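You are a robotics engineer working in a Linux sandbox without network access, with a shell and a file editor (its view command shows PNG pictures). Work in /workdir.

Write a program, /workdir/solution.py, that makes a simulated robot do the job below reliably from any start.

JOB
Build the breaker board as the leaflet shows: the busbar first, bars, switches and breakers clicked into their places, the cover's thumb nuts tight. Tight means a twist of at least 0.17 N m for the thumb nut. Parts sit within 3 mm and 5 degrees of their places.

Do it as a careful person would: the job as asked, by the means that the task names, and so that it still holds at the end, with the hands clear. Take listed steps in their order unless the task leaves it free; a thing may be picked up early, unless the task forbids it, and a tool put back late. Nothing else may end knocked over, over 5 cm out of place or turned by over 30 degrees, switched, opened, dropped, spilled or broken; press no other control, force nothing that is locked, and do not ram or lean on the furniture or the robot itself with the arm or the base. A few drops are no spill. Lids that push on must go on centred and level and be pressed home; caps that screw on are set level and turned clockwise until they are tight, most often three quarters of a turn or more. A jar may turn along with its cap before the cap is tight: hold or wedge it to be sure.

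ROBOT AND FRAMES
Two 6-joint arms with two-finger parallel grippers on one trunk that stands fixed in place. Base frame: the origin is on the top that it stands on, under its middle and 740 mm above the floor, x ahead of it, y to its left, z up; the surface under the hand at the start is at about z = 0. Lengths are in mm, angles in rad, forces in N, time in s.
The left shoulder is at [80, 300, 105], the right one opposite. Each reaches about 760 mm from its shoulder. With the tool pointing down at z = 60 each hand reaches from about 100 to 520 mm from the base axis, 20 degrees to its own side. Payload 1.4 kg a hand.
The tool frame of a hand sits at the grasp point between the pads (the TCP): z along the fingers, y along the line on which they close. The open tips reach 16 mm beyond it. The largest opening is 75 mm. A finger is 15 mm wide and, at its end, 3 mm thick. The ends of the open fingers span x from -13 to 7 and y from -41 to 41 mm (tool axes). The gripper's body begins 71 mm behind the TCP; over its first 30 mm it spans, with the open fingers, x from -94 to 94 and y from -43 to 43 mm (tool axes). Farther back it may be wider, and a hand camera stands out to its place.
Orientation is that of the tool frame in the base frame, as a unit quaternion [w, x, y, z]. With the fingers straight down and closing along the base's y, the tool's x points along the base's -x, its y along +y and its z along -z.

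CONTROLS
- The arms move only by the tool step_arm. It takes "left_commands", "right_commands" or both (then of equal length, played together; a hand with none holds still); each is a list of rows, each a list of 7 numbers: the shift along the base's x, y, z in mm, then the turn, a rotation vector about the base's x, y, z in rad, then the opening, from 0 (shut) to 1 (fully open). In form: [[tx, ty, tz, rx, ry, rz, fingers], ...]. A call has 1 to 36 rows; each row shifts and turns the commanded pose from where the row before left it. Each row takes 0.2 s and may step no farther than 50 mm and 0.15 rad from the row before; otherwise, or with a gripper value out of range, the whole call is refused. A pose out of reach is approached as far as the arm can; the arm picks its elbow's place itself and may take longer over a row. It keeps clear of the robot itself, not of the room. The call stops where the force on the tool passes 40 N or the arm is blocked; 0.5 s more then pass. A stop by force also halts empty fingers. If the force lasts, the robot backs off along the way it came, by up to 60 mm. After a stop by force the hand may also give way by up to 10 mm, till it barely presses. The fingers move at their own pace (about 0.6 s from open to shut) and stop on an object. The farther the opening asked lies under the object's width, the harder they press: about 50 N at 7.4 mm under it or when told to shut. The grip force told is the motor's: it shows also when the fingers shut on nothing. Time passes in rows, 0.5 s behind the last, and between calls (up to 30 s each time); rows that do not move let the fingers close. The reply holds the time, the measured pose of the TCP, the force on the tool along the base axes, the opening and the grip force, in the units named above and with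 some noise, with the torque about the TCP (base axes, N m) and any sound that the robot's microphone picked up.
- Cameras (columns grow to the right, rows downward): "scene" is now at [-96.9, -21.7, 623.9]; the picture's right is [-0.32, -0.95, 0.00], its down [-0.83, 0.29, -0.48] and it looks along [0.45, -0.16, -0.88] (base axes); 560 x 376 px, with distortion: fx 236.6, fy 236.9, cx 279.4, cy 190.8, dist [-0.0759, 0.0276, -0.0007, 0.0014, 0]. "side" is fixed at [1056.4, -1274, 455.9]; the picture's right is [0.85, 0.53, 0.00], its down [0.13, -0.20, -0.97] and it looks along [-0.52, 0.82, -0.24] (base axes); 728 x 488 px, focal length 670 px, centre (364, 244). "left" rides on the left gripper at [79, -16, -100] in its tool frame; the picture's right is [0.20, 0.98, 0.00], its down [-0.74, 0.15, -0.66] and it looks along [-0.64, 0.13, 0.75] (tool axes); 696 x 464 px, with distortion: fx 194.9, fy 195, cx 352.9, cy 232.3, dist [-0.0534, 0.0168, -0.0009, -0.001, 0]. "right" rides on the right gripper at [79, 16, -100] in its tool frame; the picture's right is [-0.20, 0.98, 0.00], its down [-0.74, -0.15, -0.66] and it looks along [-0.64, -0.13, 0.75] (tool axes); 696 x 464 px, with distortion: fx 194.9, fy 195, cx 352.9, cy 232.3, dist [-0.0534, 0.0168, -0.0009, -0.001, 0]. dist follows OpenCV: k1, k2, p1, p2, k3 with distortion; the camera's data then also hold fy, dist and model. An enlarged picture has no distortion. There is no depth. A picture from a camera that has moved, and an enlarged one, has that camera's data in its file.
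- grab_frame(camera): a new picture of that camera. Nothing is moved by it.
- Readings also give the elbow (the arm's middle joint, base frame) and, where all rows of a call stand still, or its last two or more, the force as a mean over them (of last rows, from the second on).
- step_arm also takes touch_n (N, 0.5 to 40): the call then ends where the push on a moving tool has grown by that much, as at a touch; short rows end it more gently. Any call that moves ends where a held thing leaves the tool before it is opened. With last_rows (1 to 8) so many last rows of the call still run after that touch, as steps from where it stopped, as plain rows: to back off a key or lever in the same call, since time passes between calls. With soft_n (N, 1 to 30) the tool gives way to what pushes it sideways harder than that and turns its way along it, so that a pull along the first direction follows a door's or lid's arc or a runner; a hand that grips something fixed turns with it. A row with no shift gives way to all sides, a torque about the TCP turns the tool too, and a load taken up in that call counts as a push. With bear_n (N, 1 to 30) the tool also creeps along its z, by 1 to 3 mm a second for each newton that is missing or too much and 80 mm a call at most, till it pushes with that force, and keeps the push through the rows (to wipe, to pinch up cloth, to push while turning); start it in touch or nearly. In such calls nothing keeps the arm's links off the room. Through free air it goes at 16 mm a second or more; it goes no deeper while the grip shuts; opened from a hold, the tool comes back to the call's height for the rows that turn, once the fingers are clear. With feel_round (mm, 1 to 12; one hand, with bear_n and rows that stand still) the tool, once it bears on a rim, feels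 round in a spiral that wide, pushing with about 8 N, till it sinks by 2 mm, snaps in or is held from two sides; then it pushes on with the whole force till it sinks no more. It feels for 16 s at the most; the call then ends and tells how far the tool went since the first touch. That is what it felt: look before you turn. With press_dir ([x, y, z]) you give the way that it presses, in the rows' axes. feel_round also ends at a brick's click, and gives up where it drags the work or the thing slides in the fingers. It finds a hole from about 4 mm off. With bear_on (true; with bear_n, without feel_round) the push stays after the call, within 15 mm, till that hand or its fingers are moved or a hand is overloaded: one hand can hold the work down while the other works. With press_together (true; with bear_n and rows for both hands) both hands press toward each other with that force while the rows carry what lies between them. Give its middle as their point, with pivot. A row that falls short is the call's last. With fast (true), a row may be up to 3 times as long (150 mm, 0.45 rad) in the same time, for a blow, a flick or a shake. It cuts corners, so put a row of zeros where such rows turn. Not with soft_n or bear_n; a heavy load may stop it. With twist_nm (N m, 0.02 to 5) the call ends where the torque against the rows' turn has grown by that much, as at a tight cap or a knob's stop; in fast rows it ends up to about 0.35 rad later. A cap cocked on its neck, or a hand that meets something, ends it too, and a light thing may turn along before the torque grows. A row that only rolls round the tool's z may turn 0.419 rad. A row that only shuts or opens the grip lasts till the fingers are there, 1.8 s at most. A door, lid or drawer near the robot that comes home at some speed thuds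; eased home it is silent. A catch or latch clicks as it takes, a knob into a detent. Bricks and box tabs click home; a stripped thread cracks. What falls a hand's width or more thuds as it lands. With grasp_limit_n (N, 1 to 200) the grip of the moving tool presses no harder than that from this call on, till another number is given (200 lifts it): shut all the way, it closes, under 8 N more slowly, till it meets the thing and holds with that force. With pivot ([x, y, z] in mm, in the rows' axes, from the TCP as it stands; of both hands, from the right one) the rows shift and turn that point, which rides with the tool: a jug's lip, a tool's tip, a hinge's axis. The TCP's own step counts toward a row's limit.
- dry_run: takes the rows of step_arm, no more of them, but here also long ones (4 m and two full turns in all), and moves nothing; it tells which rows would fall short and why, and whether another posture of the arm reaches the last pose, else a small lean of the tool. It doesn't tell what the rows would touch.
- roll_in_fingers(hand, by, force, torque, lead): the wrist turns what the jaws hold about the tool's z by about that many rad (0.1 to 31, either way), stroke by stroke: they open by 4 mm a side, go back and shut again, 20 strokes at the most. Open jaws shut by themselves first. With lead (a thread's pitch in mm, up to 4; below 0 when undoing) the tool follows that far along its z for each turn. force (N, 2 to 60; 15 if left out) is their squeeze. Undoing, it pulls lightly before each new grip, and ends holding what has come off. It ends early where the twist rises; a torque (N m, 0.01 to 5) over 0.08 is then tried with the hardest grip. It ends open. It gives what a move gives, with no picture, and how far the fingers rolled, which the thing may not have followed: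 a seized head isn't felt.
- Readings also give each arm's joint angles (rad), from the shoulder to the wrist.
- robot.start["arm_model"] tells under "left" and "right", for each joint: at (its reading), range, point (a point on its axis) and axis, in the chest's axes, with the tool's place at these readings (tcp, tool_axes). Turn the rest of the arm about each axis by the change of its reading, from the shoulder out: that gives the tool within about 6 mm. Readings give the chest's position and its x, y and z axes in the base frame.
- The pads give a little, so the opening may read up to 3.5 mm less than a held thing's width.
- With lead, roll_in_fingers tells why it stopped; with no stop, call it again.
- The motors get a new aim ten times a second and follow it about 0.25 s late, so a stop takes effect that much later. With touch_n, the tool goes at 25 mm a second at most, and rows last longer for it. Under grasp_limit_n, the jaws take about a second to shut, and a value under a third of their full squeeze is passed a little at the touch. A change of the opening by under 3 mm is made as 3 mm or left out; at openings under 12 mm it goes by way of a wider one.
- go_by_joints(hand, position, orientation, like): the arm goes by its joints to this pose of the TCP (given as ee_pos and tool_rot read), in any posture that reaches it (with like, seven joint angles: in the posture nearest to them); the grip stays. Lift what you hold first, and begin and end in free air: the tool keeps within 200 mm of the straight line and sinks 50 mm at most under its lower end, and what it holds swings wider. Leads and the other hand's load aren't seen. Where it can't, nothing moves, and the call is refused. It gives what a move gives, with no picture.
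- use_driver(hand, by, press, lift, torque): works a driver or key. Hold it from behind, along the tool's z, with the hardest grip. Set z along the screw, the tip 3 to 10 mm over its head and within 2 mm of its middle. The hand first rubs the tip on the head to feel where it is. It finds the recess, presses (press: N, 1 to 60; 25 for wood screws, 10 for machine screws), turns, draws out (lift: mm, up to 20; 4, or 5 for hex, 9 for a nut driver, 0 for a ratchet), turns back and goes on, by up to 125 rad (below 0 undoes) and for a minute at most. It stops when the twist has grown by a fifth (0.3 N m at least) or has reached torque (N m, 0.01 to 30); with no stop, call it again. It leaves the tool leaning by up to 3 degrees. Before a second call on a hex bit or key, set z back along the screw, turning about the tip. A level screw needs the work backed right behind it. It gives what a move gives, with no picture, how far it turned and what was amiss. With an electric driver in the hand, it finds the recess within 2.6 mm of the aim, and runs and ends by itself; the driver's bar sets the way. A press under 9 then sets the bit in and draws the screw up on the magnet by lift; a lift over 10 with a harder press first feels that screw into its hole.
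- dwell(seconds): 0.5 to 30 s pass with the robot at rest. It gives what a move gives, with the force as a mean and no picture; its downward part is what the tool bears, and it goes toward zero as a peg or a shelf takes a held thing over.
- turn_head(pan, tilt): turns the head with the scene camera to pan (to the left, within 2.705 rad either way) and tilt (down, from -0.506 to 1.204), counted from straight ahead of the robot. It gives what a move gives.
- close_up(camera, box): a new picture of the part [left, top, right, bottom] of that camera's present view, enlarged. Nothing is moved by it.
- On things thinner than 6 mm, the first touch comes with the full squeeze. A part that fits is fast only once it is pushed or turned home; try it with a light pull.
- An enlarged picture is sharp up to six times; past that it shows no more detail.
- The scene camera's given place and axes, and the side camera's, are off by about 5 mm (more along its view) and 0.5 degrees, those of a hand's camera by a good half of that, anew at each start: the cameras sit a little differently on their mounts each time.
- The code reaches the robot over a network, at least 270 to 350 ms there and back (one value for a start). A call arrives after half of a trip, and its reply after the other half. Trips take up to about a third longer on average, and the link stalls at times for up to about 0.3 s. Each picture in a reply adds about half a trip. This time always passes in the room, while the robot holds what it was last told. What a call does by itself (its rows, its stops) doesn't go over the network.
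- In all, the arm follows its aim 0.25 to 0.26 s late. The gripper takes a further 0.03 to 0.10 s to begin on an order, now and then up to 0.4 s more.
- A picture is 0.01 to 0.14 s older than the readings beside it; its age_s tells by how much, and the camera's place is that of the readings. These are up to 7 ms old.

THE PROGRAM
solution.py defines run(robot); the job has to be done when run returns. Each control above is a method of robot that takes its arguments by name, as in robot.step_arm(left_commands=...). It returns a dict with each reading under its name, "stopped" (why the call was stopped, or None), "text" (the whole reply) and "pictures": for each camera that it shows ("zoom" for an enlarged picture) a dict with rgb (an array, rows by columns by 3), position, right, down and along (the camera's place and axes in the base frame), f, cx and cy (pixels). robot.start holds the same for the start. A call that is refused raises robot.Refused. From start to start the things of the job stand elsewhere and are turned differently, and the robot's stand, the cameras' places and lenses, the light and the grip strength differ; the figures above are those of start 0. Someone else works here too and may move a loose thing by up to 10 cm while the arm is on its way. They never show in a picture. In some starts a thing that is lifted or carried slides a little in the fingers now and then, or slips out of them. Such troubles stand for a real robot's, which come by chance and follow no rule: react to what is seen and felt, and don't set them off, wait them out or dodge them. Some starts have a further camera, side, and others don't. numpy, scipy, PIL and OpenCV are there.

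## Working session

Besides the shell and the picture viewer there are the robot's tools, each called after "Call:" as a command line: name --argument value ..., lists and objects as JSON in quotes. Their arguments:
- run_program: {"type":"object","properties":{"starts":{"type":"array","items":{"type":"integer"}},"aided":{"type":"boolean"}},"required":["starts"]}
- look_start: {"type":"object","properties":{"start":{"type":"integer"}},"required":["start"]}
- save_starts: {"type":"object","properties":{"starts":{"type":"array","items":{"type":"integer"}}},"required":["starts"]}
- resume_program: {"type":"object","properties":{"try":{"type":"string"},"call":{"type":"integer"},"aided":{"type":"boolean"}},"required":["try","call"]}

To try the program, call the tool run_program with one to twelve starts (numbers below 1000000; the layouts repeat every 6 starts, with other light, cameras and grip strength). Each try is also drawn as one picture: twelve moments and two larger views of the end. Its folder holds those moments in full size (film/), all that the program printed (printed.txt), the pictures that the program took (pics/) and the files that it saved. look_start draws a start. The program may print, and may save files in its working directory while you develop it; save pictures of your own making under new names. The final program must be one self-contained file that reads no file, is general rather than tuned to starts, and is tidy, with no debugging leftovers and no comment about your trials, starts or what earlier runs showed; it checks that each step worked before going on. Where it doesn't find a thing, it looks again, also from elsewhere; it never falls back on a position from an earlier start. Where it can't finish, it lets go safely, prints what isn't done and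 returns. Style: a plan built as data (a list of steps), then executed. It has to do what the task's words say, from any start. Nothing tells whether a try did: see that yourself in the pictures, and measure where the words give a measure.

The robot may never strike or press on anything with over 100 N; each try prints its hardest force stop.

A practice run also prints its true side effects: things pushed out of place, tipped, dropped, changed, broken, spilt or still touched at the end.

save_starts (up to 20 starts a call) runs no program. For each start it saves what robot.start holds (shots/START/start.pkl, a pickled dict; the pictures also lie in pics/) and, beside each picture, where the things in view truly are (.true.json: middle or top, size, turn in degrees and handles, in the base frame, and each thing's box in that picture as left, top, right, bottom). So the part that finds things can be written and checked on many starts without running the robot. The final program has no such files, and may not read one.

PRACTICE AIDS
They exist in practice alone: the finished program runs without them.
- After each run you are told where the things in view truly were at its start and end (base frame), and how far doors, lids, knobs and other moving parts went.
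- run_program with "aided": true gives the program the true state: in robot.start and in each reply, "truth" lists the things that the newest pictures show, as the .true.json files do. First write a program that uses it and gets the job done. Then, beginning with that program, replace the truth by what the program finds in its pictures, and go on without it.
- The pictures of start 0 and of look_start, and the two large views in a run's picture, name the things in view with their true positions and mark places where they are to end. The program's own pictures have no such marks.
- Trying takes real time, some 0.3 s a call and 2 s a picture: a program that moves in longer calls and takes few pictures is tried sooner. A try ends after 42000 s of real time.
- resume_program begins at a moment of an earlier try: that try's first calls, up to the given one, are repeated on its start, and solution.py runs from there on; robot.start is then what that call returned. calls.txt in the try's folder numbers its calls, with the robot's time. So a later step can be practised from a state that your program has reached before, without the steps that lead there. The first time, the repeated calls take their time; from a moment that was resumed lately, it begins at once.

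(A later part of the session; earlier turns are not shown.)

```bash
cd /workdir && tail -n +300 runs/022_start18/log.txt; cat src/a_geom.py src/b_shape.py
```

```text
[984]    match thumb nut [(0.58, 142)] [-1.4 -1.5 -0.4  0.1  0.2 -0. ]
[987]    match thumb nut [(0.56, 279)] [ 0.6  0.9 -0.9 -0.1  0.2 -0.8]
[988]   at grasp [-0.3  0.2 -0.5  0.2 -0.2 -0.2] [-0.5  0.7  0.6]
[990]       truth thumb nut [302.0, -281.0, 38.0] -62.0 {'tilt': 1, 'foot_top_z': [29.0, 47.0]}
[992]    match thumb nut [(0.57, 210)] [10.  -1.2 -9.1  0.5 -3.7  0.4]
[992]   in hand [ 9.3 -1.4 -9.5  0.6 -3.7  0.4] 23.6
[992]    travel right [ 293. -127.  137.] height 145 spare 1.0 margins [18. 20.]
[993]       truth thumb nut [292.0, -120.0, 124.0] -35.0 {'tilt': 3, 'foot_top_z': [115.0, 134.0]}
[995]    match board [(0.4, 204)] [-1.3 -1.3  0.4 -0.4 -0.   0. ]
[995]    match thumb nut [(0.52, 219)] [ 1.1 -0.2 -1.  -0.2 -4.1  0.1]
[996]       truth thumb nut [289.0, -119.0, 117.0] -34.0 {'tilt': 7, 'foot_top_z': [106.0, 128.0]}
[998]    match board [(0.39, 140)] [ 1.1 -0.8  0.3 -0.1 -0.  -0.2]
[998]    match thumb nut [(0.54, 218)] [ 0.1 -0.1 -0.1 -0.5 -0.1  0.3]
[999]       truth thumb nut [288.0, -119.0, 114.0] -35.0 {'tilt': 7, 'foot_top_z': [103.0, 125.0]}
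[999]   lined True [-0.2  0.4 15.3  0.7 -0.5 -0. ]
[1001]    match board [(0.4, 139)] [ 0.1 -0.   0.2 -0.   0.1 -0. ]
[1001]    match thumb nut [(0.53, 214)] [ 0.1 -0.  -0.1 -0.  -0.1  0.2]
[1001]   lined True [-0.2  0.3 14.9  0.7 -0.7  0.2]
[1002]       truth thumb nut [288.0, -119.0, 97.0] -35.0 {'tilt': 8, 'foot_top_z': [86.0, 108.0]}
[1004]    match board [(0.35, 121)] [-0.3 -0.8 -0.3 -0.2  0.  -0.1]
[1004]    match thumb nut [(0.5, 190)] [-0.4  0.1  0.2 -0.3  0.4  0.1]
[1004]   dipped [-1.  -1.  -2.7 -3.1  0.8  0.3] [-1.  -0.5 -0. ]
import collections
import functools
import itertools
import math
import numpy as np
import cv2
from scipy.spatial import ConvexHull
from scipy.spatial.transform import Rotation


# ---------------------------------------------------------------- geometry

def vec(*values):
    return np.array(values, float)


def unit(v):
    return v / np.linalg.norm(v)


def rot(rotvec):
    return cv2.Rodrigues(np.asarray(rotvec, float).reshape(3, 1))[0]


def rotvec_of(R):
    return Rotation.from_matrix(R).as_rotvec()


def pose(R=None, p=(0, 0, 0)):
    T = np.eye(4)
    if R is not None:
        T[:3, :3] = R
    T[:3, 3] = p
    return T


def shift(x, y, z):
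    return pose(None, (x, y, z))


def turn(x, y, z):
    return pose(rot((x, y, z)))


def flat_pose(x, y, yaw, z=0.0):
    return pose(rot((0, 0, yaw)), (x, y, z))


def inv(T):
    return pose(T[:3, :3].T, -T[:3, :3].T @ T[:3, 3])


def apply(T, points):
    return np.asarray(points, float) @ T[:3, :3].T + T[:3, 3]


def yaw_of(T):
    return math.atan2(T[1, 0], T[0, 0])


def gap(A, B):
    """The shift and the turn (base axes) that take pose A to pose B."""
    return B[:3, 3] - A[:3, 3], rotvec_of(B[:3, :3] @ A[:3, :3].T)


def between(A, B, share):
    d, w = gap(A, B)
    return pose(rot(w * share) @ A[:3, :3], A[:3, 3] + d * share)


def moved(T, d, w=(0, 0, 0)):
    return pose(rot(w) @ T[:3, :3], T[:3, 3] + np.asarray(d, float))


class Chain:
    """The six joints of one arm, from the model that the robot gives at the start."""

    USED = [0, 1, 3, 4, 5, 6]

    def __init__(self, model, chest):
        take = lambda key: np.array(model[key], float)[self.USED]
        self.at, self.limits = take('at'), take('range')
        self.points = take('point') + chest
        self.axes = np.array([unit(a) for a in take('axis')])
        u, _, vt = np.linalg.svd(np.array(model['tool_axes'], float).T)
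        self.tool = pose(u @ vt, np.array(model['tcp']) + chest)

    def links(self, q):
        """The tool's pose, and each joint's point and axis, at the angles q."""
        R, p = np.eye(3), np.zeros(3)
        points, axes = np.empty((6, 3)), np.empty((6, 3))
        for i in range(6):
            points[i], axes[i] = R @ self.points[i] + p, R @ self.axes[i]
            R = R @ rot(self.axes[i] * (q[i] - self.at[i]))
            p = points[i] - R @ self.points[i]
        return pose(R, p) @ self.tool, points, axes

    def forward(self, q):
        return self.links(q)[0]

    def jacobian(self, q):
        T, points, axes = self.links(q)
        return T, np.vstack([np.cross(axes, T[:3, 3] - points).T, axes.T])

    def inverse(self, goal, q=None):
        """Joint angles for a pose, whatever the limits; None where it is too far."""
        if q is None:
            d = goal[:3, 3] - self.points[0]
            q = self.at.copy()
            q[0] = math.atan2(d[1], d[0]) * self.axes[0][2]
            q[5] += rotvec_of(self.forward(q)[:3, :3].T @ goal[:3, :3])[2] * -self.axes[5][2]
        q = np.array(q, float)
        scale = vec(1, 1, 1, 200, 200, 200)
        for _ in range(40):
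            T, J = self.jacobian(q)
            miss = np.concatenate(gap(T, goal)) * scale
            if np.abs(miss).max() < 0.02:
                q[5] = (q[5] + math.pi) % math.tau - math.pi
                return q
            J = J * scale[:, None]
            step = np.linalg.solve(J.T @ J + 25 * np.eye(6), J.T @ miss)
            q += step * min(1.0, 0.4 / np.abs(step).max())
        return None

    def room(self, q):
        """How far the angles q are from the nearest joint limit."""
        if q is None:
            return -1.0
        return float(min((q - self.limits[:, 0]).min(), (self.limits[:, 1] - q).min()))


# ---------------------------------------------------------------- shapes

TABLE = (100, 121, 140)


class Solid:
    """A convex piece: its planes, and its edges with the normals of the faces that meet there."""

    def __init__(self, corners, colour, bevel=0.0):
        self.corners, self.bevel = np.array(corners, float), bevel
        self.colour = (*colour, 0.66)[:4]           # red, green, blue and how light its upright faces are
        self.span = None
        hull = ConvexHull(self.corners)
        _, first = np.unique(hull.equations.round(4) + 0.0, axis=0, return_index=True)
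        self.planes = hull.equations[first]
        self.edges = {}
        for i, face in enumerate(hull.simplices):
            for k, j in enumerate(hull.neighbors[i]):
                n1, n2 = hull.equations[i, :3], hull.equations[j, :3]
                if n1 @ n2 < 0.9999:
                    self.edges[tuple(sorted(np.delete(face, k)))] = (n1, n2)

    def shifted(self, by):
        other = Solid(self.corners + by, self.colour, self.bevel)
        other.span = None if self.span is None else self.span + by
        return other

    def edge_points(self, spacing):
        """Rows of point, direction, the two normals and the bevel."""
        rows = []
        for (i, j), (n1, n2) in sorted(self.edges.items()):
            a, b = self.corners[i], self.corners[j]
            length = np.linalg.norm(b - a)
            if length > 1.2:
                count = max(1, round(length / spacing))
                rest = [*(b - a) / length, *n1, *n2, self.bevel]
                rows += [[*(a + (b - a) * (k + 0.5) / count), *rest] for k in range(count)]
        return rows


def box(x, y, z, colour, bevel=0.0):
    """A block by its spans along x, y and z; a single number is a half width."""
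    spans = [(-s, s) if np.isscalar(s) else sorted(s) for s in (x, y, z)]
    solid = Solid([(a, b, c) for a in spans[0] for b in spans[1] for c in spans[2]], colour, bevel)
    solid.span = np.array(spans, float).T
    return solid


def rod(x, y, radius, z, colour, sides=12):
    """An upright cylinder."""
    angles = np.arange(sides) * math.tau / sides
    return Solid([(x + radius * math.cos(a), y + radius * math.sin(a), h) for a in angles for h in z], colour)


class Shape:
    """A rigid thing made of convex pieces, with points along all of its edges."""

    def __init__(self, solids, spacing):
        self.solids, boxes = solids, [s for s in solids if s.span is not None]
        self.spacing = spacing
        self.hulls = [s for s in solids if s.span is None]
        self.boxes = np.array([s.span for s in boxes]).reshape(-1, 2, 3)
        self.colours = np.array([s.colour for s in boxes + self.hulls], float)
        self.edges = np.array([row for s in solids for row in s.edge_points(spacing)])
        corners = np.concatenate([s.corners for s in solids])
        points = np.concatenate([corners, self.edges[:, :3]])
        self.skin = points[np.unique((points / 4).round(), axis=0, return_index=True)[1]]
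        self.low, self.high = corners.min(0), corners.max(0)
        self.middle = (self.low + self.high) / 2
        self.radius = np.linalg.norm(self.high - self.low) / 2

    def outline(self, eye):
        """Sharp corners, seen points and directions of the edges that face an eye at this place."""
        p, along, n1, n2, bevel = np.split(self.edges, [3, 6, 9, 12], axis=1)
        f1, f2 = (((eye - p) * n).sum(1, keepdims=True) for n in (n1, n2))
        out = np.where((f1 > 0) & (f2 > 0), n1 + n2, np.abs(f2) * n1 + np.abs(f1) * n2)
        out /= np.linalg.norm(out, axis=1, keepdims=True) + 1e-9
        facing = ((f1 > 0) | (f2 > 0))[:, 0]
        return p[facing], (p + bevel * (out - n1 - n2))[facing], along[facing]

    def cast(self, eye, rays):
        """For each ray: how far it goes, and the colour and the normal that it meets."""
        rays = np.where(np.abs(rays) < 1e-9, 1e-9, rays)
        reach, which = np.full(len(rays), np.inf), np.zeros(len(rays), int)
        normal, rows = np.zeros((len(rays), 3)), np.arange(len(rays))
        if len(self.boxes):
            a, b = ((self.boxes[None, :, k] - eye) / rays[:, None] for k in (0, 1))
            entry = np.minimum(a, b)
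            near, far = entry.max(2), np.maximum(a, b).min(2)
            near[(near > far) | (near < 0)] = np.inf
            which = near.argmin(1)
            reach = near[rows, which]
            face = entry[rows, which].argmax(1)
            normal[rows, face] = -np.sign(rays[rows, face])
        for k, hull in enumerate(self.hulls):
            rate = rays @ hull.planes[:, :3].T + 1e-12
            cross = -(hull.planes[:, :3] @ eye + hull.planes[:, 3]) / rate
            entry = np.where(rate < 0, cross, -np.inf)
            near, far = entry.max(1), np.where(rate > 0, cross, np.inf).min(1)
            hit = (near > 0) & (near < far) & (near < reach)
            reach[hit], which[hit] = near[hit], len(self.boxes) + k
            normal[hit] = hull.planes[entry[hit].argmax(1), :3]
        return reach, self.colours[which], normal

    def distance(self, points):
        """Roughly how far points of its own frame are from the shape; below 0 inside."""
        least = np.full(len(points), np.inf)
        if len(self.boxes):
            out = np.maximum(self.boxes[None, :, 0] - points[:, None], points[:, None] - self.boxes[None, :, 1])
            least = (np.linalg.norm(np.maximum(out, 0), axis=2) + np.minimum(out.max(2), 0)).min(1)
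        for hull in self.hulls:
            least = np.minimum(least, (points @ hull.planes[:, :3].T + hull.planes[:, 3]).max(1))
        return least


def cast(bodies, eye, rays):
    """Distance, shaded colour, normal and body (-1: the table) that each ray meets."""
    reach = np.full(len(rays), 5000.0)
    colour = np.tile(vec(*TABLE, 1), (len(rays), 1))
    normal = np.tile(vec(0, 0, 1), (len(rays), 1))
    owner = np.full(len(rays), -1)
    for k, (shape, T) in enumerate(bodies):
        to_middle = apply(T, shape.middle) - eye
        near = np.flatnonzero(to_middle @ to_middle - (rays @ to_middle) ** 2 < shape.radius ** 2)
        if len(near):
            t, c, n = shape.cast(apply(inv(T), eye), rays[near] @ T[:3, :3])
            hit = t < reach[near]
            i = near[hit]
            reach[i], colour[i], normal[i], owner[i] = t[hit], c[hit], n[hit] @ T[:3, :3].T, k
    return reach, colour[:, :3] * (1 - (1 - colour[:, 3:]) * (1 - np.maximum(normal[:, 2:], 0))), normal, owner


def separation(a, A, b, B, enough):
    """The least distance between two posed shapes; anything over 'enough' is as good."""
    if np.linalg.norm(apply(A, a.middle) - apply(B, b.middle)) > a.radius + b.radius + enough:
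        return enough
    for one, other, T in ((a, b, inv(B) @ A), (b, a, inv(A) @ B)):
        points = apply(T, one.skin)
        near = ((points > other.low - enough) & (points < other.high + enough)).all(1)
        if near.any():
            enough = min(enough, other.distance(points[near]).min())
    return enough
```

```bash
cd /workdir && cat src/c_models.py src/cc_kinds.py
```

```text
# ---------------------------------------------------------------- the kit and the robot, in mm

GREY, DARK, STEEL, SLOT = (170, 170, 165), (85, 85, 90), (135, 135, 130), (60, 60, 60)
WHITE, BLACK, SHADE = (225, 225, 220), (50, 48, 50), (60, 66, 70, 1)
BRASS, COPPER, SCREW = (175, 140, 60, 0.35), (170, 90, 45, 0.4), (200, 200, 205, 0.5)
PAINT = {'black': BLACK, 'orange': (228, 125, 55), 'red': (200, 55, 55),
         'yellow': (230, 195, 45), 'blue': (50, 100, 195), 'green': (55, 150, 80)}
PITCH = 18.0
POST = vec(102, 62)
FINGERTIP = 16.0


def board_shape():
    """x runs along the rail, y towards the holders of the bars, z up from the table."""
    solids = [box(116, 81, (0, 4.3), GREY), box(94, 17, (28.8, 30.2), STEEL), box(91.7, 14.4, (4, 28.8), GREY, 2)]
    for k in range(10):
        x = (k - 4.5) * PITCH
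        solids.append(box((x - 5.45, x + 5.45), 2.45, (30.2, 30.25), SLOT))
    for a in (-1, 1):
        x = a * 48
        solids += [box((a * 116.1, a * 113), 81, (0, 22.1), GREY, 1), box(116, (a * 81, a * 77.9), (0, 22.1), GREY, 1),
                   box((a * 116, a * 138), 11.8, (0, 3), GREY), box((a * 90.7, a * 94.2), 17, (30, 41.7), DARK, 0.6),
                   box((x - 41.4, x + 41.4), (54.5, 73.5), (4, 18), DARK, 0.6),
                   box((a * 88.7, a * 91.7), (-43.4, -29.4), (4, 14), DARK, 0.6),
                   rod(*a * POST, 5.8, (4, 73.2), WHITE), rod(*a * POST, 3.15, (73.2, 86.6), GREY)]
        for b in (-1, 1):
            solids += [box((a * 70, a * 91.7), (-36.4 + b * 7, -36.4 + b * 4.05), (4, 14), DARK, 0.6),
                       box((x + b * 41.4, x + b * 38.4), (54.5, 73.5), (18, 22), DARK, 0.6)]
            solids += [box((x + b * 12, x + b * 41.4), (64 + c * 9.5, 64 + c * 6.5), (18, 22), DARK, 0.6)
                       for c in (-1, 1)]
    return Shape(solids, 3.0)


def module_shape(colour, slots):
    """A switch or a breaker: a white body with a notch for the rail, a coloured nose and a lever."""
    half = slots * PITCH / 2 - 0.3
    lever = PAINT['red'] if colour == 'black' else BLACK
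    return Shape([box(half, 42, (4.4, 46), WHITE, 0.5), box(half, (18.5, 42), (0, 6), WHITE, 0.5),
                  box(half, (-42, -18.5), (0, 6), WHITE, 0.5), box(half - 0.07, 22.4, (46, 66.2), PAINT[colour], 0.5),
                  box(half - 3, (-11.4, -4.7), (66.2, 74.1), lever, 1.4)], 2.0)


def bar_shape(colour):
    screws = [rod(k * 28 / 3, 0, 2.7, (18, 19.3), SCREW) for k in range(-3, 4)]
    return Shape([box(38, 6, (0, 12), PAINT[colour], 1), box(34, 3.9, (12, 18), BRASS, 0.3)] + screws, 1.5)


def busbar_shape():
    teeth = [box((x - 3.9, x + 3.9), 0.95, (14, 20), COPPER) for x in (np.arange(10) - 4.5) * PITCH]
    return Shape([box(88, 3.5, (0, 14), PAINT['orange'], 0.7)] + teeth, 2.0)


def cover_shape():
    solids = [box(39.7, (-54.5, -40.5), (64, 81.5), (105, 105, 105), 1.5)]
    for a in (-1, 1):
        solids += [box(120, (a * 23.25, a * 85), (61, 64), WHITE), box((a * 91.2, a * 120), 85, (61, 64), WHITE),
                   box(120, (a * 82, a * 85), (0.5, 64), WHITE), box((a * 117, a * 120), 85, (0.5, 64), WHITE),
                   box(117, (a * 81.9, a * 82), (0.5, 61), SHADE), box((a * 116.9, a * 117), 82, (0.5, 61), SHADE),
                   rod(*a * POST, 4, (64, 64.05), SLOT)]
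    return Shape(solids, 3.0)


def nut_shape():
    return Shape([rod(0, 0, 12.55, (0, 18), (55, 57, 62), 24), rod(0, 0, 3.4, (18, 18.05), (15, 15, 15))], 1.5)


def leaflet_shape():
    panel = [(x, y + t, z) for x in (-210, 210) for y, z in ((-96, 0), (38, 265)) for t in (0, 3)]
    return Shape([Solid(panel, WHITE), box(210, (-93, 96), (0, 2), GREY)], 8.0)


def stand_shape():
    """The head's pole and the feet of both arms, in the base frame."""
    ring = np.arange(8) * math.tau / 8
    pole = [(x + 22 * math.cos(a), 22 * math.sin(a), z) for x, z in ((0, 60), (-135, 500)) for a in ring]
    solids = [rod(0, 0, 56, (0, 10), GREY), rod(0, 0, 44, (10, 75), BLACK), Solid(pole, BLACK)]
    for y in (-300, 300):
        solids += [rod(60, y, 58, (0, 140), BLACK), box((22, 98), (y - 105, y + 105), (0, 6), BLACK)]
    return Shape(solids, 8.0)


@functools.lru_cache(maxsize=None)
def fingers_shape(opening, spacing=4.0):
    """Both fingers in the tool frame, each by its cross-sections: z, near and far edge, inner and outer face."""
    sections = [(FINGERTIP, 3.9, -4.7, 0, 3.4), (8.4, 5.5, -15.4, 0, 4.2), (-9.4, 5.1, -29.2, 0.2, 7.4),
                (-55, 5.5, -65.3, 3.2, 26.2)]
    solids = []
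    for a in (-1, 1):
        rings = [[(x, a * (opening / 2 + y), z)
                  for x, y in ((near, inner), (near, outer), (far, inner + 0.5 * (z < 12)), (far, inner + 2.6))]
                 for z, near, far, inner, outer in sections]
        solids += [Solid(low + high, (55, 55, 57)) for low, high in zip(rings, rings[1:])]
    return Shape(solids, spacing)


@functools.lru_cache(maxsize=None)
def palm_shape(side):
    """The gripper's body with its camera and the wrist, in the tool frame."""
    y = 16 if side == 'right' else -16
    stalk = [(x, y + b, z + c) for x, z in ((70, -112), (-20, -165)) for b in (-6, 6) for c in (-6, 6)]
    return Shape([box((-94, 7), 48, (-80, -55), BLACK), rod(-44, 0, 32, (-200, -80), BLACK, 8),
                  box((-96, -70), 22, (-120, -80), BLACK), box((62, 96), (y - 17, y + 17), (-118, -84), BLACK),
                  Solid(stalk, BLACK), box((-120, -10), 36, (-275, -135), BLACK)], 6.0)


# ---------------------------------------------------------------- kinds of things and ways to hold them

UP = vec(0, 0, 1)
FINGERS_DOWN = np.diag([-1.0, 1.0, -1.0])


class Grasp:
    """The tool's pose in a thing's frame, from the place of the fingertips and three angles in degrees.

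    The tilt is about the line on which the jaws close; a lean sets the jaws askew to the faces.
    """

    def __init__(self, tip, width, yaw, tilt, lean, cost):
        yaw_, tilt_, lean_ = np.radians((yaw, tilt, lean))
        R = rot((0, 0, yaw_)) @ rot((lean_, 0, 0)) @ rot((0, -tilt_, 0)) @ FINGERS_DOWN
        self.T = pose(R, tip) @ shift(0, 0, -FINGERTIP)
        self.width, self.lean, self.cost = width, lean_, cost


def grasps(tips, width, tilts, yaws=(0,), leans=(0,), cost=0.0):
    """All combinations; the first tilt is the best one."""
    return [Grasp(tip, width, yaw, tilt, lean, cost + abs(tilt - tilts[0]) / 4 + abs(lean) / 2)
            for tip in tips for yaw in yaws for tilt in tilts for lean in leans]


class Kind:
    """A kind of thing.

    sign: its telling colour, the middle and the size of that patch, and the least score of a true match.
    folds: how many turns about its z leave it the same.
    period: the distance at which a pattern on it repeats along x.
    fitting: the grasps with which it can be put into its place; moving: more that serve to shift it.
    """

    def __init__(self, name, shape, sign, folds=1, fitting=(), moving=(), period=0.0):
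        self.name, self.shape, self.folds, self.period = name, shape, folds, period
        self.colour, self.patch, self.spread, self.least = sign[0], vec(*sign[1]), sign[2], sign[3]
        self.fitting = sorted(fitting, key=lambda g: g.cost)
        self.moving = sorted([*fitting, *moving], key=lambda g: g.cost)
        self.twins = [turn(0, 0, k * math.tau / folds) for k in range(folds)]


def module_kind(name, colour, slots):
    sign = (PAINT['red'], (0, -8, 71), 9, 0.45) if colour == 'black' else (PAINT[colour], (0, 0, 60), 14, 0.45)
    tilts = (6, 0, 13, 20, 28, -8, 36, 44)
    return Kind(name, module_shape(colour, slots), sign, 1, grasps([(-1.5, 0, 50)], 44.8, tilts[:5]),
                grasps([(-1.5, 0, 50)], 44.8, tilts, cost=0.5) + grasps([(1.5, 0, 50)], 44.8, tilts, (180,), cost=0.5)
                + grasps([(0, 0, 46)], slots * PITCH - 0.7, tilts, (90, -90), cost=1))


def bar_kind(name, colour, seen_as):
    tilts = (12, 6, 18, 24, 30, 0, 36, 42)
    return Kind(name, bar_shape(colour), (seen_as, (0, 0, 7), 18, 0.08), 2, grasps([(-3, 0, 5)], 12, tilts[:4]),
                grasps([(-3, 0, 5), (-26, 0, 5), (22, 0, 5)], 12, tilts, cost=1)
                + grasps([(-3, 0, 7), (-26, 0, 7)], 12, tilts, leans=(-12, 12, -22, 22), cost=2), 28 / 3)


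def busbar_kind():
    tilts = (10, 4, 16, 22, 28, 34, 40)
    return Kind('busbar', busbar_shape(), ((150, 80, 45), (0, 0, 10), 35, 0.2), 2, grasps([(-3, 0, 4)], 7, tilts[:4]),
                grasps([(-3, 0, 4), (-45, 0, 4), (40, 0, 4)], 7, tilts, cost=1)
                + grasps([(-3, 0, 6), (-45, 0, 6)], 7, tilts, leans=(-12, 12), cost=2), PITCH)


def cover_kind():
    tilts = (18, 24, 30, 36, 42, 48, 54, 60)
    return Kind('cover', cover_shape(), (WHITE, (0, 0, 50), 65, 0.35), 1, grasps([(-3, -47.5, 67.5)], 14, tilts[:3]),
                grasps([(-3, -47.5, 68)], 14, tilts, cost=1) + grasps([(-24, -47.5, 68)], 14, tilts, cost=4)
                + grasps([(3, -47.5, 68)], 14, tilts, (180,), cost=1))


def nut_kind():
    return Kind('thumb nut', nut_shape(), ((40, 42, 48), (0, 0, 11), 9, 0.42), 24,
                grasps([(0, 0, 5)], 24.6, (4, 10, 16, 22, 28, 34, 40)))


KINDS = {kind.name: kind for kind in [
    Kind('leaflet', leaflet_shape(), (WHITE, (0, -29, 133), 110, 0.25)),
    Kind('board', board_shape(), ((135, 135, 135), (0, 0, 12), 60, 0.25)),
    cover_kind(), module_kind('orange safety switch', 'orange', 2), module_kind('black main switch', 'black', 2),
    *(module_kind(colour + ' breaker', colour, 1) for colour in ('red', 'yellow', 'blue', 'green')),
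    busbar_kind(), bar_kind('blue neutral bar', 'blue', (40, 75, 140)),
    bar_kind('green earth bar', 'green', (45, 105, 62)), nut_kind()]}
```

```bash
cd /workdir && cat src/d_view.py src/dd_find.py
```

```text
# ---------------------------------------------------------------- pictures

class View:
    """A picture with its camera; the pose T may be a better one than the camera tells."""

    def __init__(self, picture, T=None):
        self.rgb = picture['rgb']
        self.height, self.width = self.rgb.shape[:2]
        self.focal = vec(picture['f'], picture.get('fy', picture['f']))
        self.centre = vec(picture['cx'], picture['cy']) - 0.5
        self.dist = np.array(picture.get('dist', np.zeros(5)), float)
        u, _, vt = np.linalg.svd(np.array([picture[k] for k in ('right', 'down', 'along')]).T)
        self.told = pose(u @ vt, picture['position'])
        self.T = self.told if T is None else T
        self.smooth = cv2.GaussianBlur(self.rgb.astype(np.float32), (0, 0), 0.7)
        self.hidden = np.zeros((self.height, self.width), np.uint8)

    def project(self, points):
        p = apply(inv(self.T), points)
        z = np.maximum(p[..., 2], 1e-3)
        x, y = p[..., 0] / z, p[..., 1] / z
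        if self.dist.any():
            k1, k2, p1, p2, k3 = self.dist
            r2 = np.minimum(x * x + y * y, 6.0)
            radial = 1 + r2 * (k1 + r2 * (k2 + r2 * k3))
            x, y = (x * radial + 2 * p1 * x * y + p2 * (r2 + 2 * x * x),
                    y * radial + 2 * p2 * x * y + p1 * (r2 + 2 * y * y))
        return np.stack([x, y], -1) * self.focal + self.centre

    def towards(self, point, pixel, half):
        """A small square view of the surroundings of a point, with so many mm to a pixel."""
        eye = self.T[:3, 3]
        far, along = np.linalg.norm(point - eye), unit(point - eye)
        right = unit(np.cross(self.T[:3, 1], along))
        axes = np.array([right, np.cross(along, right), along])
        across = (np.mgrid[-half:half, -half:half][::-1].transpose(1, 2, 0) + 0.5) * pixel
        pixels = self.project(point + across @ axes[:2])
        coarser = np.linalg.norm(pixels[half, half + 1] - pixels[half, half])
        source = cv2.GaussianBlur(self.rgb, (0, 0), 0.4 * coarser) if coarser > 1.3 else self.rgb
        view = View({'rgb': self.sample(pixels, source), 'f': far / pixel, 'cx': half, 'cy': half,
                     'position': eye, **dict(zip(('right', 'down', 'along'), axes))})
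        view.hidden = (~self.inside(pixels)).astype(np.uint8)
        return view

    def even_out(self, places):
        """Scales the colours so that the table, which shows at most of these places, has its usual one."""
        pixels = self.project(places)
        gain = TABLE / np.median(self.sample(pixels[self.inside(pixels)][None])[0], axis=0)
        self.rgb, self.smooth = ((image * gain).astype(np.float32) for image in (self.rgb, self.smooth))

    def inside(self, pixels, margin=2):
        ok = (pixels >= margin).all(-1) & (pixels < (self.width - 1 - margin, self.height - 1 - margin)).all(-1)
        at = np.where(ok[..., None], pixels, 0).round().astype(int)
        return ok & (self.hidden[at[..., 1], at[..., 0]] == 0)

    def sample(self, pixels, image=None):
        at = pixels.astype(np.float32)
        return cv2.remap(self.smooth if image is None else image, at[..., 0], at[..., 1],
                         cv2.INTER_LINEAR, borderMode=cv2.BORDER_REPLICATE)


class Edges:
    """The edges of one body that a view should show, with the colours expected on both sides."""

    def __init__(self, view, shape, T, others=(), most=900):
        eye = view.T[:3, 3]
        corners, local, along = shape.outline(apply(inv(T), eye))
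        index = np.flatnonzero(view.inside(view.project(apply(T, local))))
        stride = len(index) // (3 * most) + 1
        index = index[::stride]
        points, along = apply(T, local[index]), along[index] @ T[:3, :3].T
        sight = apply(T, corners[index]) - eye
        far = np.linalg.norm(sight, axis=1)
        across = np.cross(sight / far[:, None], along)
        slant = np.linalg.norm(across, axis=1)
        across /= slant[:, None] + 1e-9
        spread = np.maximum(0.6, far / view.focal[0])
        colours, own, clear = [], [], []
        for sign in (-1, 1):
            rays = sight + across * (sign * spread)[:, None]
            rays /= np.linalg.norm(rays, axis=1, keepdims=True)
            reach, colour, normal, owner = cast([(shape, T), *others], eye, rays)
            off_face = np.abs(((rays * reach[:, None] - sight) * normal).sum(1))
            own.append((owner == 0) & (off_face < 0.5 + spread) & (np.abs(reach - far) < 1 + 15 * spread))
            clear.append(own[-1] | (reach > far - 1 - 3 * spread))
            colours.append(colour)
        seen = (own[0] | own[1]) & clear[0] & clear[1] & (slant > 0.25)
        c0, c1 = colours
        step = (c1 - c0) / (c1 + c0 + 60).mean(1, keepdims=True)
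        contrast = np.linalg.norm(step, axis=1)
        keep = np.flatnonzero(seen & (contrast > 0.07))
        stride, keep = stride * (len(keep) // most + 1), keep[::len(keep) // most + 1]
        self.view, self.index, self.local = view, index[keep], local[index[keep]]
        self.sides = np.stack([c0[keep], c1[keep]], 1)
        self.step = step[keep] / contrast[keep, None]
        self.pixels = view.project(points[keep])
        tangent = view.project(points[keep] + 0.1 * along[keep]) - self.pixels
        length = np.linalg.norm(tangent, axis=1)
        self.weight = np.minimum(1.0, contrast[keep] / 0.25) * np.minimum(1.0, length / 0.1 * shape.spacing * stride / 3)
        self.normal = tangent[:, ::-1] * (1, -1) / length[:, None]
        sideways = ((view.project(points[keep] + 0.1 * across[keep]) - self.pixels) * self.normal).sum(1)
        self.normal *= np.sign(sideways)[:, None]
        self.scale = np.abs(sideways) / 0.1

    def __len__(self):
        return len(self.local)

    def candidates(self, reach, count=4):
        """Across each edge, the offsets (pixels) and merits of the likeliest steps in colour."""
        offsets = np.arange(-reach - 3, reach + 4, dtype=float)
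        line = self.pixels[:, None] + offsets[None, :, None] * self.normal[:, None]
        tangent = self.normal[:, None, ::-1] * (1, -1)
        profile = sum(self.view.sample(line + k * tangent) for k in (-1.5, 0, 1.5)) / 3
        slope = ((profile[:, 2:] - profile[:, :-2]) * self.step[:, None]).sum(2)
        left, mid, right = slope[:, 1:-3], slope[:, 2:-2], slope[:, 3:-1]
        before, after = profile[:, 1:-5], profile[:, 5:-1]
        strength = np.maximum(mid, 0) / ((before + after).mean(2) + 40)
        merit = strength ** 2 / (strength ** 2 + 0.05 ** 2)
        merit *= np.exp(-0.5 * (tint_gap(before, self.sides[:, :1]) + tint_gap(after, self.sides[:, 1:])) / 0.35 ** 2)
        merit *= (mid > left) & (mid >= right) & self.view.inside(line[:, 3:-3])
        place = offsets[3:-3] + 0.5 * (left - right) / np.minimum(left - 2 * mid + right, -1e-6)
        best = np.argsort(-merit, axis=1)[:, :count]
        merit = np.take_along_axis(merit, best, 1)
        return np.where(merit > 0, np.take_along_axis(place, best, 1), 0), merit

    def jacobian(self, T, about):
        """Pixels across each edge for a shift, and for a turn about a point (base axes)."""
        points = apply(T, self.local)
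        here = self.view.project(points)
        rate = np.stack([((self.view.project(points + d) - here) * self.normal).sum(1) / 0.01
                         for d in 0.01 * np.eye(3)], 1)
        return np.hstack([rate, np.cross(points - about, rate)])

    def offset(self, T):
        return ((self.view.project(apply(T, self.local)) - self.pixels) * self.normal).sum(1)


def tint(colours):
    logs = np.log(colours + 25.0)
    return logs - logs.mean(-1, keepdims=True)


def tint_gap(a, b):
    return ((tint(a) - tint(b)) ** 2).sum(-1)


def likeness(colours, colour):
    """From 0 to 1, how well colours of an evened view match this one."""
    lighter = np.log((colours.mean(-1) + 25) / (np.mean(colour) + 25))
    return np.exp(-0.5 * (tint_gap(colours, vec(*colour)) / 0.2 ** 2 + (lighter / 0.3) ** 2))


def skew(v):
    return np.array([[0, -v[2], v[1]], [v[2], 0, -v[0]], [-v[1], v[0], 0]])


def doubt(shifts, turns, pivot=(0, 0, 0)):
    """Covariance of a pose from spreads in mm and degrees; it turns about a point this far off."""
    spread = np.diag(np.concatenate([np.ones(3) * shifts, np.radians(np.ones(3) * turns)]))
    spread[:3, 3:] = skew(pivot) @ spread[3:, 3:]
    return spread @ spread.T


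class Fit:
    def __init__(self, T, cov, score, count):
        self.T, self.cov, self.score, self.count = T, cov, score, count


def fit_pose(views, shape, prior, cov, others=(), start=None, reaches=(14, 7, 4), most=900):
    """Moves a shape from its likely pose till its edges lie on those in the views."""
    T = prior if start is None else start
    stiff = np.linalg.inv(cov)
    total, score, count = stiff, 0.0, 0
    for reach in reaches:
        sets = [e for e in (Edges(v, shape, T, others, most) for v in views) if len(e) > 3]
        if not sets:
            return Fit(T, cov, 0.0, 0)
        found = [e.candidates(reach) for e in sets]
        place, merit = (np.concatenate([f[k] for f in found]) for k in (0, 1))
        weight = np.concatenate([e.weight for e in sets])
        floor = np.concatenate([np.hypot(0.45, 0.15 * e.scale) for e in sets])
        J = np.concatenate([e.jacobian(T, T[:3, 3]) for e in sets])
        for width in np.geomspace(reach / 2, reach / 6, 6):
            sigma = np.maximum(width, floor)
            miss = place - np.concatenate([e.offset(T) for e in sets])[:, None]
            like = merit * np.exp(-0.5 * (miss / sigma[:, None]) ** 2)
            share = like / (like.sum(1, keepdims=True) + 0.1)
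            w = weight * 0.15 / np.maximum(0.5 * sigma, floor) ** 2
            total = stiff + J.T @ (J * (w * share.sum(1))[:, None])
            pull = J.T @ (w * (share * miss).sum(1)) + stiff @ np.concatenate(gap(T, prior))
            step = np.linalg.solve(total, pull)
            T = moved(T, step[:3], step[3:])
        close = merit * np.exp(-0.5 * (miss / (2 * floor[:, None])) ** 2)
        score, count = float(close.max(1) @ weight / weight.sum()), len(weight)
    return Fit(T, np.linalg.inv(total), score, count)


def search(view, shape, poses, cov, radius, others=(), keep=3):
    """Slides each pose's edges over the picture; returns the best matches as poses."""
    blur = cv2.GaussianBlur(view.smooth, (0, 0), 1.3)
    level = blur.mean(2, keepdims=True) * 2 + 40
    gx, gy = (cv2.Sobel(blur, cv2.CV_32F, a, 1 - a, scale=0.25) / level for a in (1, 0))
    tints = tint(view.smooth).astype(np.float32)
    steps = np.arange(-radius, radius + 1, 2.0)
    slides = np.stack(np.meshgrid(steps, steps), -1).reshape(-1, 2)
    matches = []
    for T in poses:
        e = Edges(view, shape, T, others, 160)
        if len(e) < 10:
            continue
        at, normal = e.pixels[:, None] + slides, e.normal[:, None]
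        slope = view.sample(at, gx) * normal[..., :1] + view.sample(at, gy) * normal[..., 1:]
        strength = np.maximum((slope * e.step[:, None]).sum(2), 0)
        wrong = sum(((view.sample(at + k * normal, tints) - tint(e.sides[:, None, i])) ** 2).sum(2)
                    for i, k in enumerate((-2.5, 2.5)))
        merit = strength / (strength + 0.04) * np.exp(-0.5 * wrong / 0.35 ** 2)
        scores = (e.weight @ merit / e.weight.sum()).reshape(len(steps), -1).astype(np.float32)
        peaks = np.flatnonzero(scores == cv2.dilate(scores, np.ones((5, 5))))
        for i in peaks[np.argsort(-scores.flat[peaks])[:keep]]:
            matches.append((scores.flat[i], T, e, slides[i]))
    results = []
    for _, T, e, slide in sorted(matches, key=lambda m: -m[0])[:keep]:
        J = e.jacobian(T, T[:3, 3])
        step = np.linalg.solve(J.T @ J / 20 + np.linalg.inv(cov), J.T @ (e.normal @ slide) / 20)
        results.append(moved(T, step[:3], step[3:]))
    return results


def stitched(tiles):
    """One view from enlarged pictures that share their camera's place and axes, evened out in brightness."""
    views = [View(tile) for tile in tiles]
    focal = max(v.focal[0] for v in views)
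    ends = np.array([(corner - v.centre) / v.focal * focal for v in views for corner in ((0, 0), (v.width, v.height))])
    centre, (width, height) = -ends.min(0), np.ptp(ends, axis=0).astype(int)
    whole = np.full((height, width, 3), np.nan, np.float32)
    for v in views:
        k = focal / v.focal
        part = cv2.warpAffine(v.rgb.astype(np.float32), np.c_[np.diag(k), centre - k * v.centre], (width, height),
                              borderValue=(np.nan,) * 3)
        ratios = (whole + 1) / (part + 1)
        shared = np.isfinite(ratios).all(2)
        whole = np.where(np.isnan(whole), part * (np.median(ratios[shared], 0) if shared.any() else 1), whole)
    view = View({**tiles[0], 'rgb': np.nan_to_num(whole), 'f': focal, 'fy': focal,
                 'cx': centre[0] + 0.5, 'cy': centre[1] + 0.5})
    view.hidden = cv2.dilate(np.isnan(whole[..., 0]).astype(np.uint8), np.ones((7, 7)))
    return view


# ---------------------------------------------------------------- finding things on the table

def table_grid(low, high, step, z=0.0):
    x, y = np.meshgrid(*(np.arange(a, b, step) for a, b in zip(low, high)))
    return np.stack([x, y, np.full(x.shape, z)], -1)


def best_first(fits):
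    return sorted((f for f in fits if f.count >= 20), key=lambda f: -f.score)


def rays_over(view, shape, T):
    """Rays spread evenly over the part of a view where a body may show, and the colours found there."""
    eye, middle = view.T[:3, 3], apply(T, shape.middle)
    right = unit(np.cross(middle - eye, view.T[:3, 1]))
    across = np.array([right, unit(np.cross(middle - eye, right))]) * shape.radius
    points = middle + table_grid((-1, -1), (1, 1), 0.025).reshape(-1, 3)[:, :2] @ across
    pixels = view.project(points)
    rays = (points - eye) / np.linalg.norm(points - eye, axis=1, keepdims=True)
    inside = view.inside(pixels)
    return rays[inside], view.sample(pixels[None])[0][inside]


def presence(view, shape, T, others):
    """The share of a body's visible surface that looks more like it than like the table."""
    rays, found = rays_over(view, shape, T)
    _, colour, _, owner = cast([(shape, T), *others], view.T[:3, 3], rays)
    misfit = lambda c: tint_gap(found, c) + 0.15 * np.log((found.mean(-1) + 25) / (c.mean(-1) + 25)) ** 2
    return float(((misfit(colour) < misfit(vec(*TABLE))) & (owner == 0)).sum() / ((owner == 0).sum() + 5))


def way_round(view, shape, T, others):
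    """Near 1 if a nearly symmetric body looks as it should at the pose T, near -1 if it is turned half round."""
    rays, found = rays_over(view, shape, T)
    this, other = (cast([(shape, P), *others], view.T[:3, 3], rays) for P in (T, T @ turn(0, 0, math.pi)))
    seen = (this[3] == 0) | (other[3] == 0)
    if seen.sum() < 50:
        return 0.0
    this, other, found = (np.log(colours[seen] + 25) for colours in (this[1], other[1], found))
    found -= (this + other) / 2
    found -= np.median(found, axis=0)
    return float(2 * (found * (this - other)).sum() / (((this - other) ** 2).sum() + 1))


def seeds(view, kind, height, area, others, count):
    """Places at this height where a patch of the kind's colour stands out."""
    step = max(2.0, kind.spread / 8)
    places = table_grid(*area, step, height)
    pixels = view.project(places)
    liking = (likeness(view.sample(pixels), kind.colour) * view.inside(pixels)).astype(np.float32)
    lit = liking > 0.05
    rays = places[lit] - view.T[:3, 3]
    reach = cast(others, view.T[:3, 3], rays / np.linalg.norm(rays, axis=1, keepdims=True))[0]
    liking[lit] *= reach > np.linalg.norm(rays, axis=1) + 12
    inner, outer = (cv2.GaussianBlur(liking, (0, 0), k * kind.spread / step, borderType=cv2.BORDER_CONSTANT)
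                    for k in (1, 2))
    merit = inner - outer
    peaks = np.flatnonzero((merit == cv2.dilate(merit, np.ones((7, 7)))) & (merit > 0.15 * merit.max()) & (merit > 0.005))
    return places.reshape(-1, 3)[peaks[np.argsort(-merit.flat[peaks])[:count]]]


def spot(view, kind, area, others, rests=(np.eye(4),), count=4):
    """The best fit of the kind at each likely place of an evened view, the best first."""
    shape, fits = kind.shape, []
    cov = doubt((30, 30, 0.5), (0.3, 0.3, 8))
    yaws = np.arange(0, math.tau / kind.folds - 0.1, math.radians(10))
    for seed in seeds(view, kind, apply(rests[0], kind.patch)[2], area, others, count):
        eye = view.T[:3, 3]
        pixel = max(shape.radius / 35, np.linalg.norm(seed - eye) / view.focal[0])
        slide = int(max(8, min(1.2 * kind.spread / pixel, 24)))
        near = view.towards(seed, pixel, int(1.6 * shape.radius / pixel) + slide + 10)
        poses = []
        for rest in rests:
            patch = apply(rest, kind.patch)
            x, y, _ = eye + (seed - eye) * (patch[2] - eye[2]) / (seed[2] - eye[2])
            poses += [flat_pose(x, y, yaw) @ shift(-patch[0], -patch[1], 0) @ rest for yaw in yaws]
        rough = [fit_pose([near], shape, T, cov, others, reaches=(5, 3), most=300).T
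                 for T in search(near, shape, poses, cov, slide, others, 4)]
        polish = lambda T: fit_pose([view], shape, T, cov, others, reaches=(7, 4, 3), most=500)
        fine = best_first(map(polish, rough))
        if fine and kind.folds == 1:
            both = best_first([fine[0], polish(fine[0].T @ turn(0, 0, math.pi))])
            fine = sorted(both, key=lambda f: -f.score - 0.2 * way_round(view, shape, f.T, others))
        for fit in fine[:1]:
            fit = polish(polish(fit.T).T)
            fit.score *= min(1.0, presence(view, shape, fit.T, others) / 0.55)
            if all(separation(shape, fit.T, *other, 0) > -6 for other in others):
                fits.append(fit)
    return best_first(fits)
```

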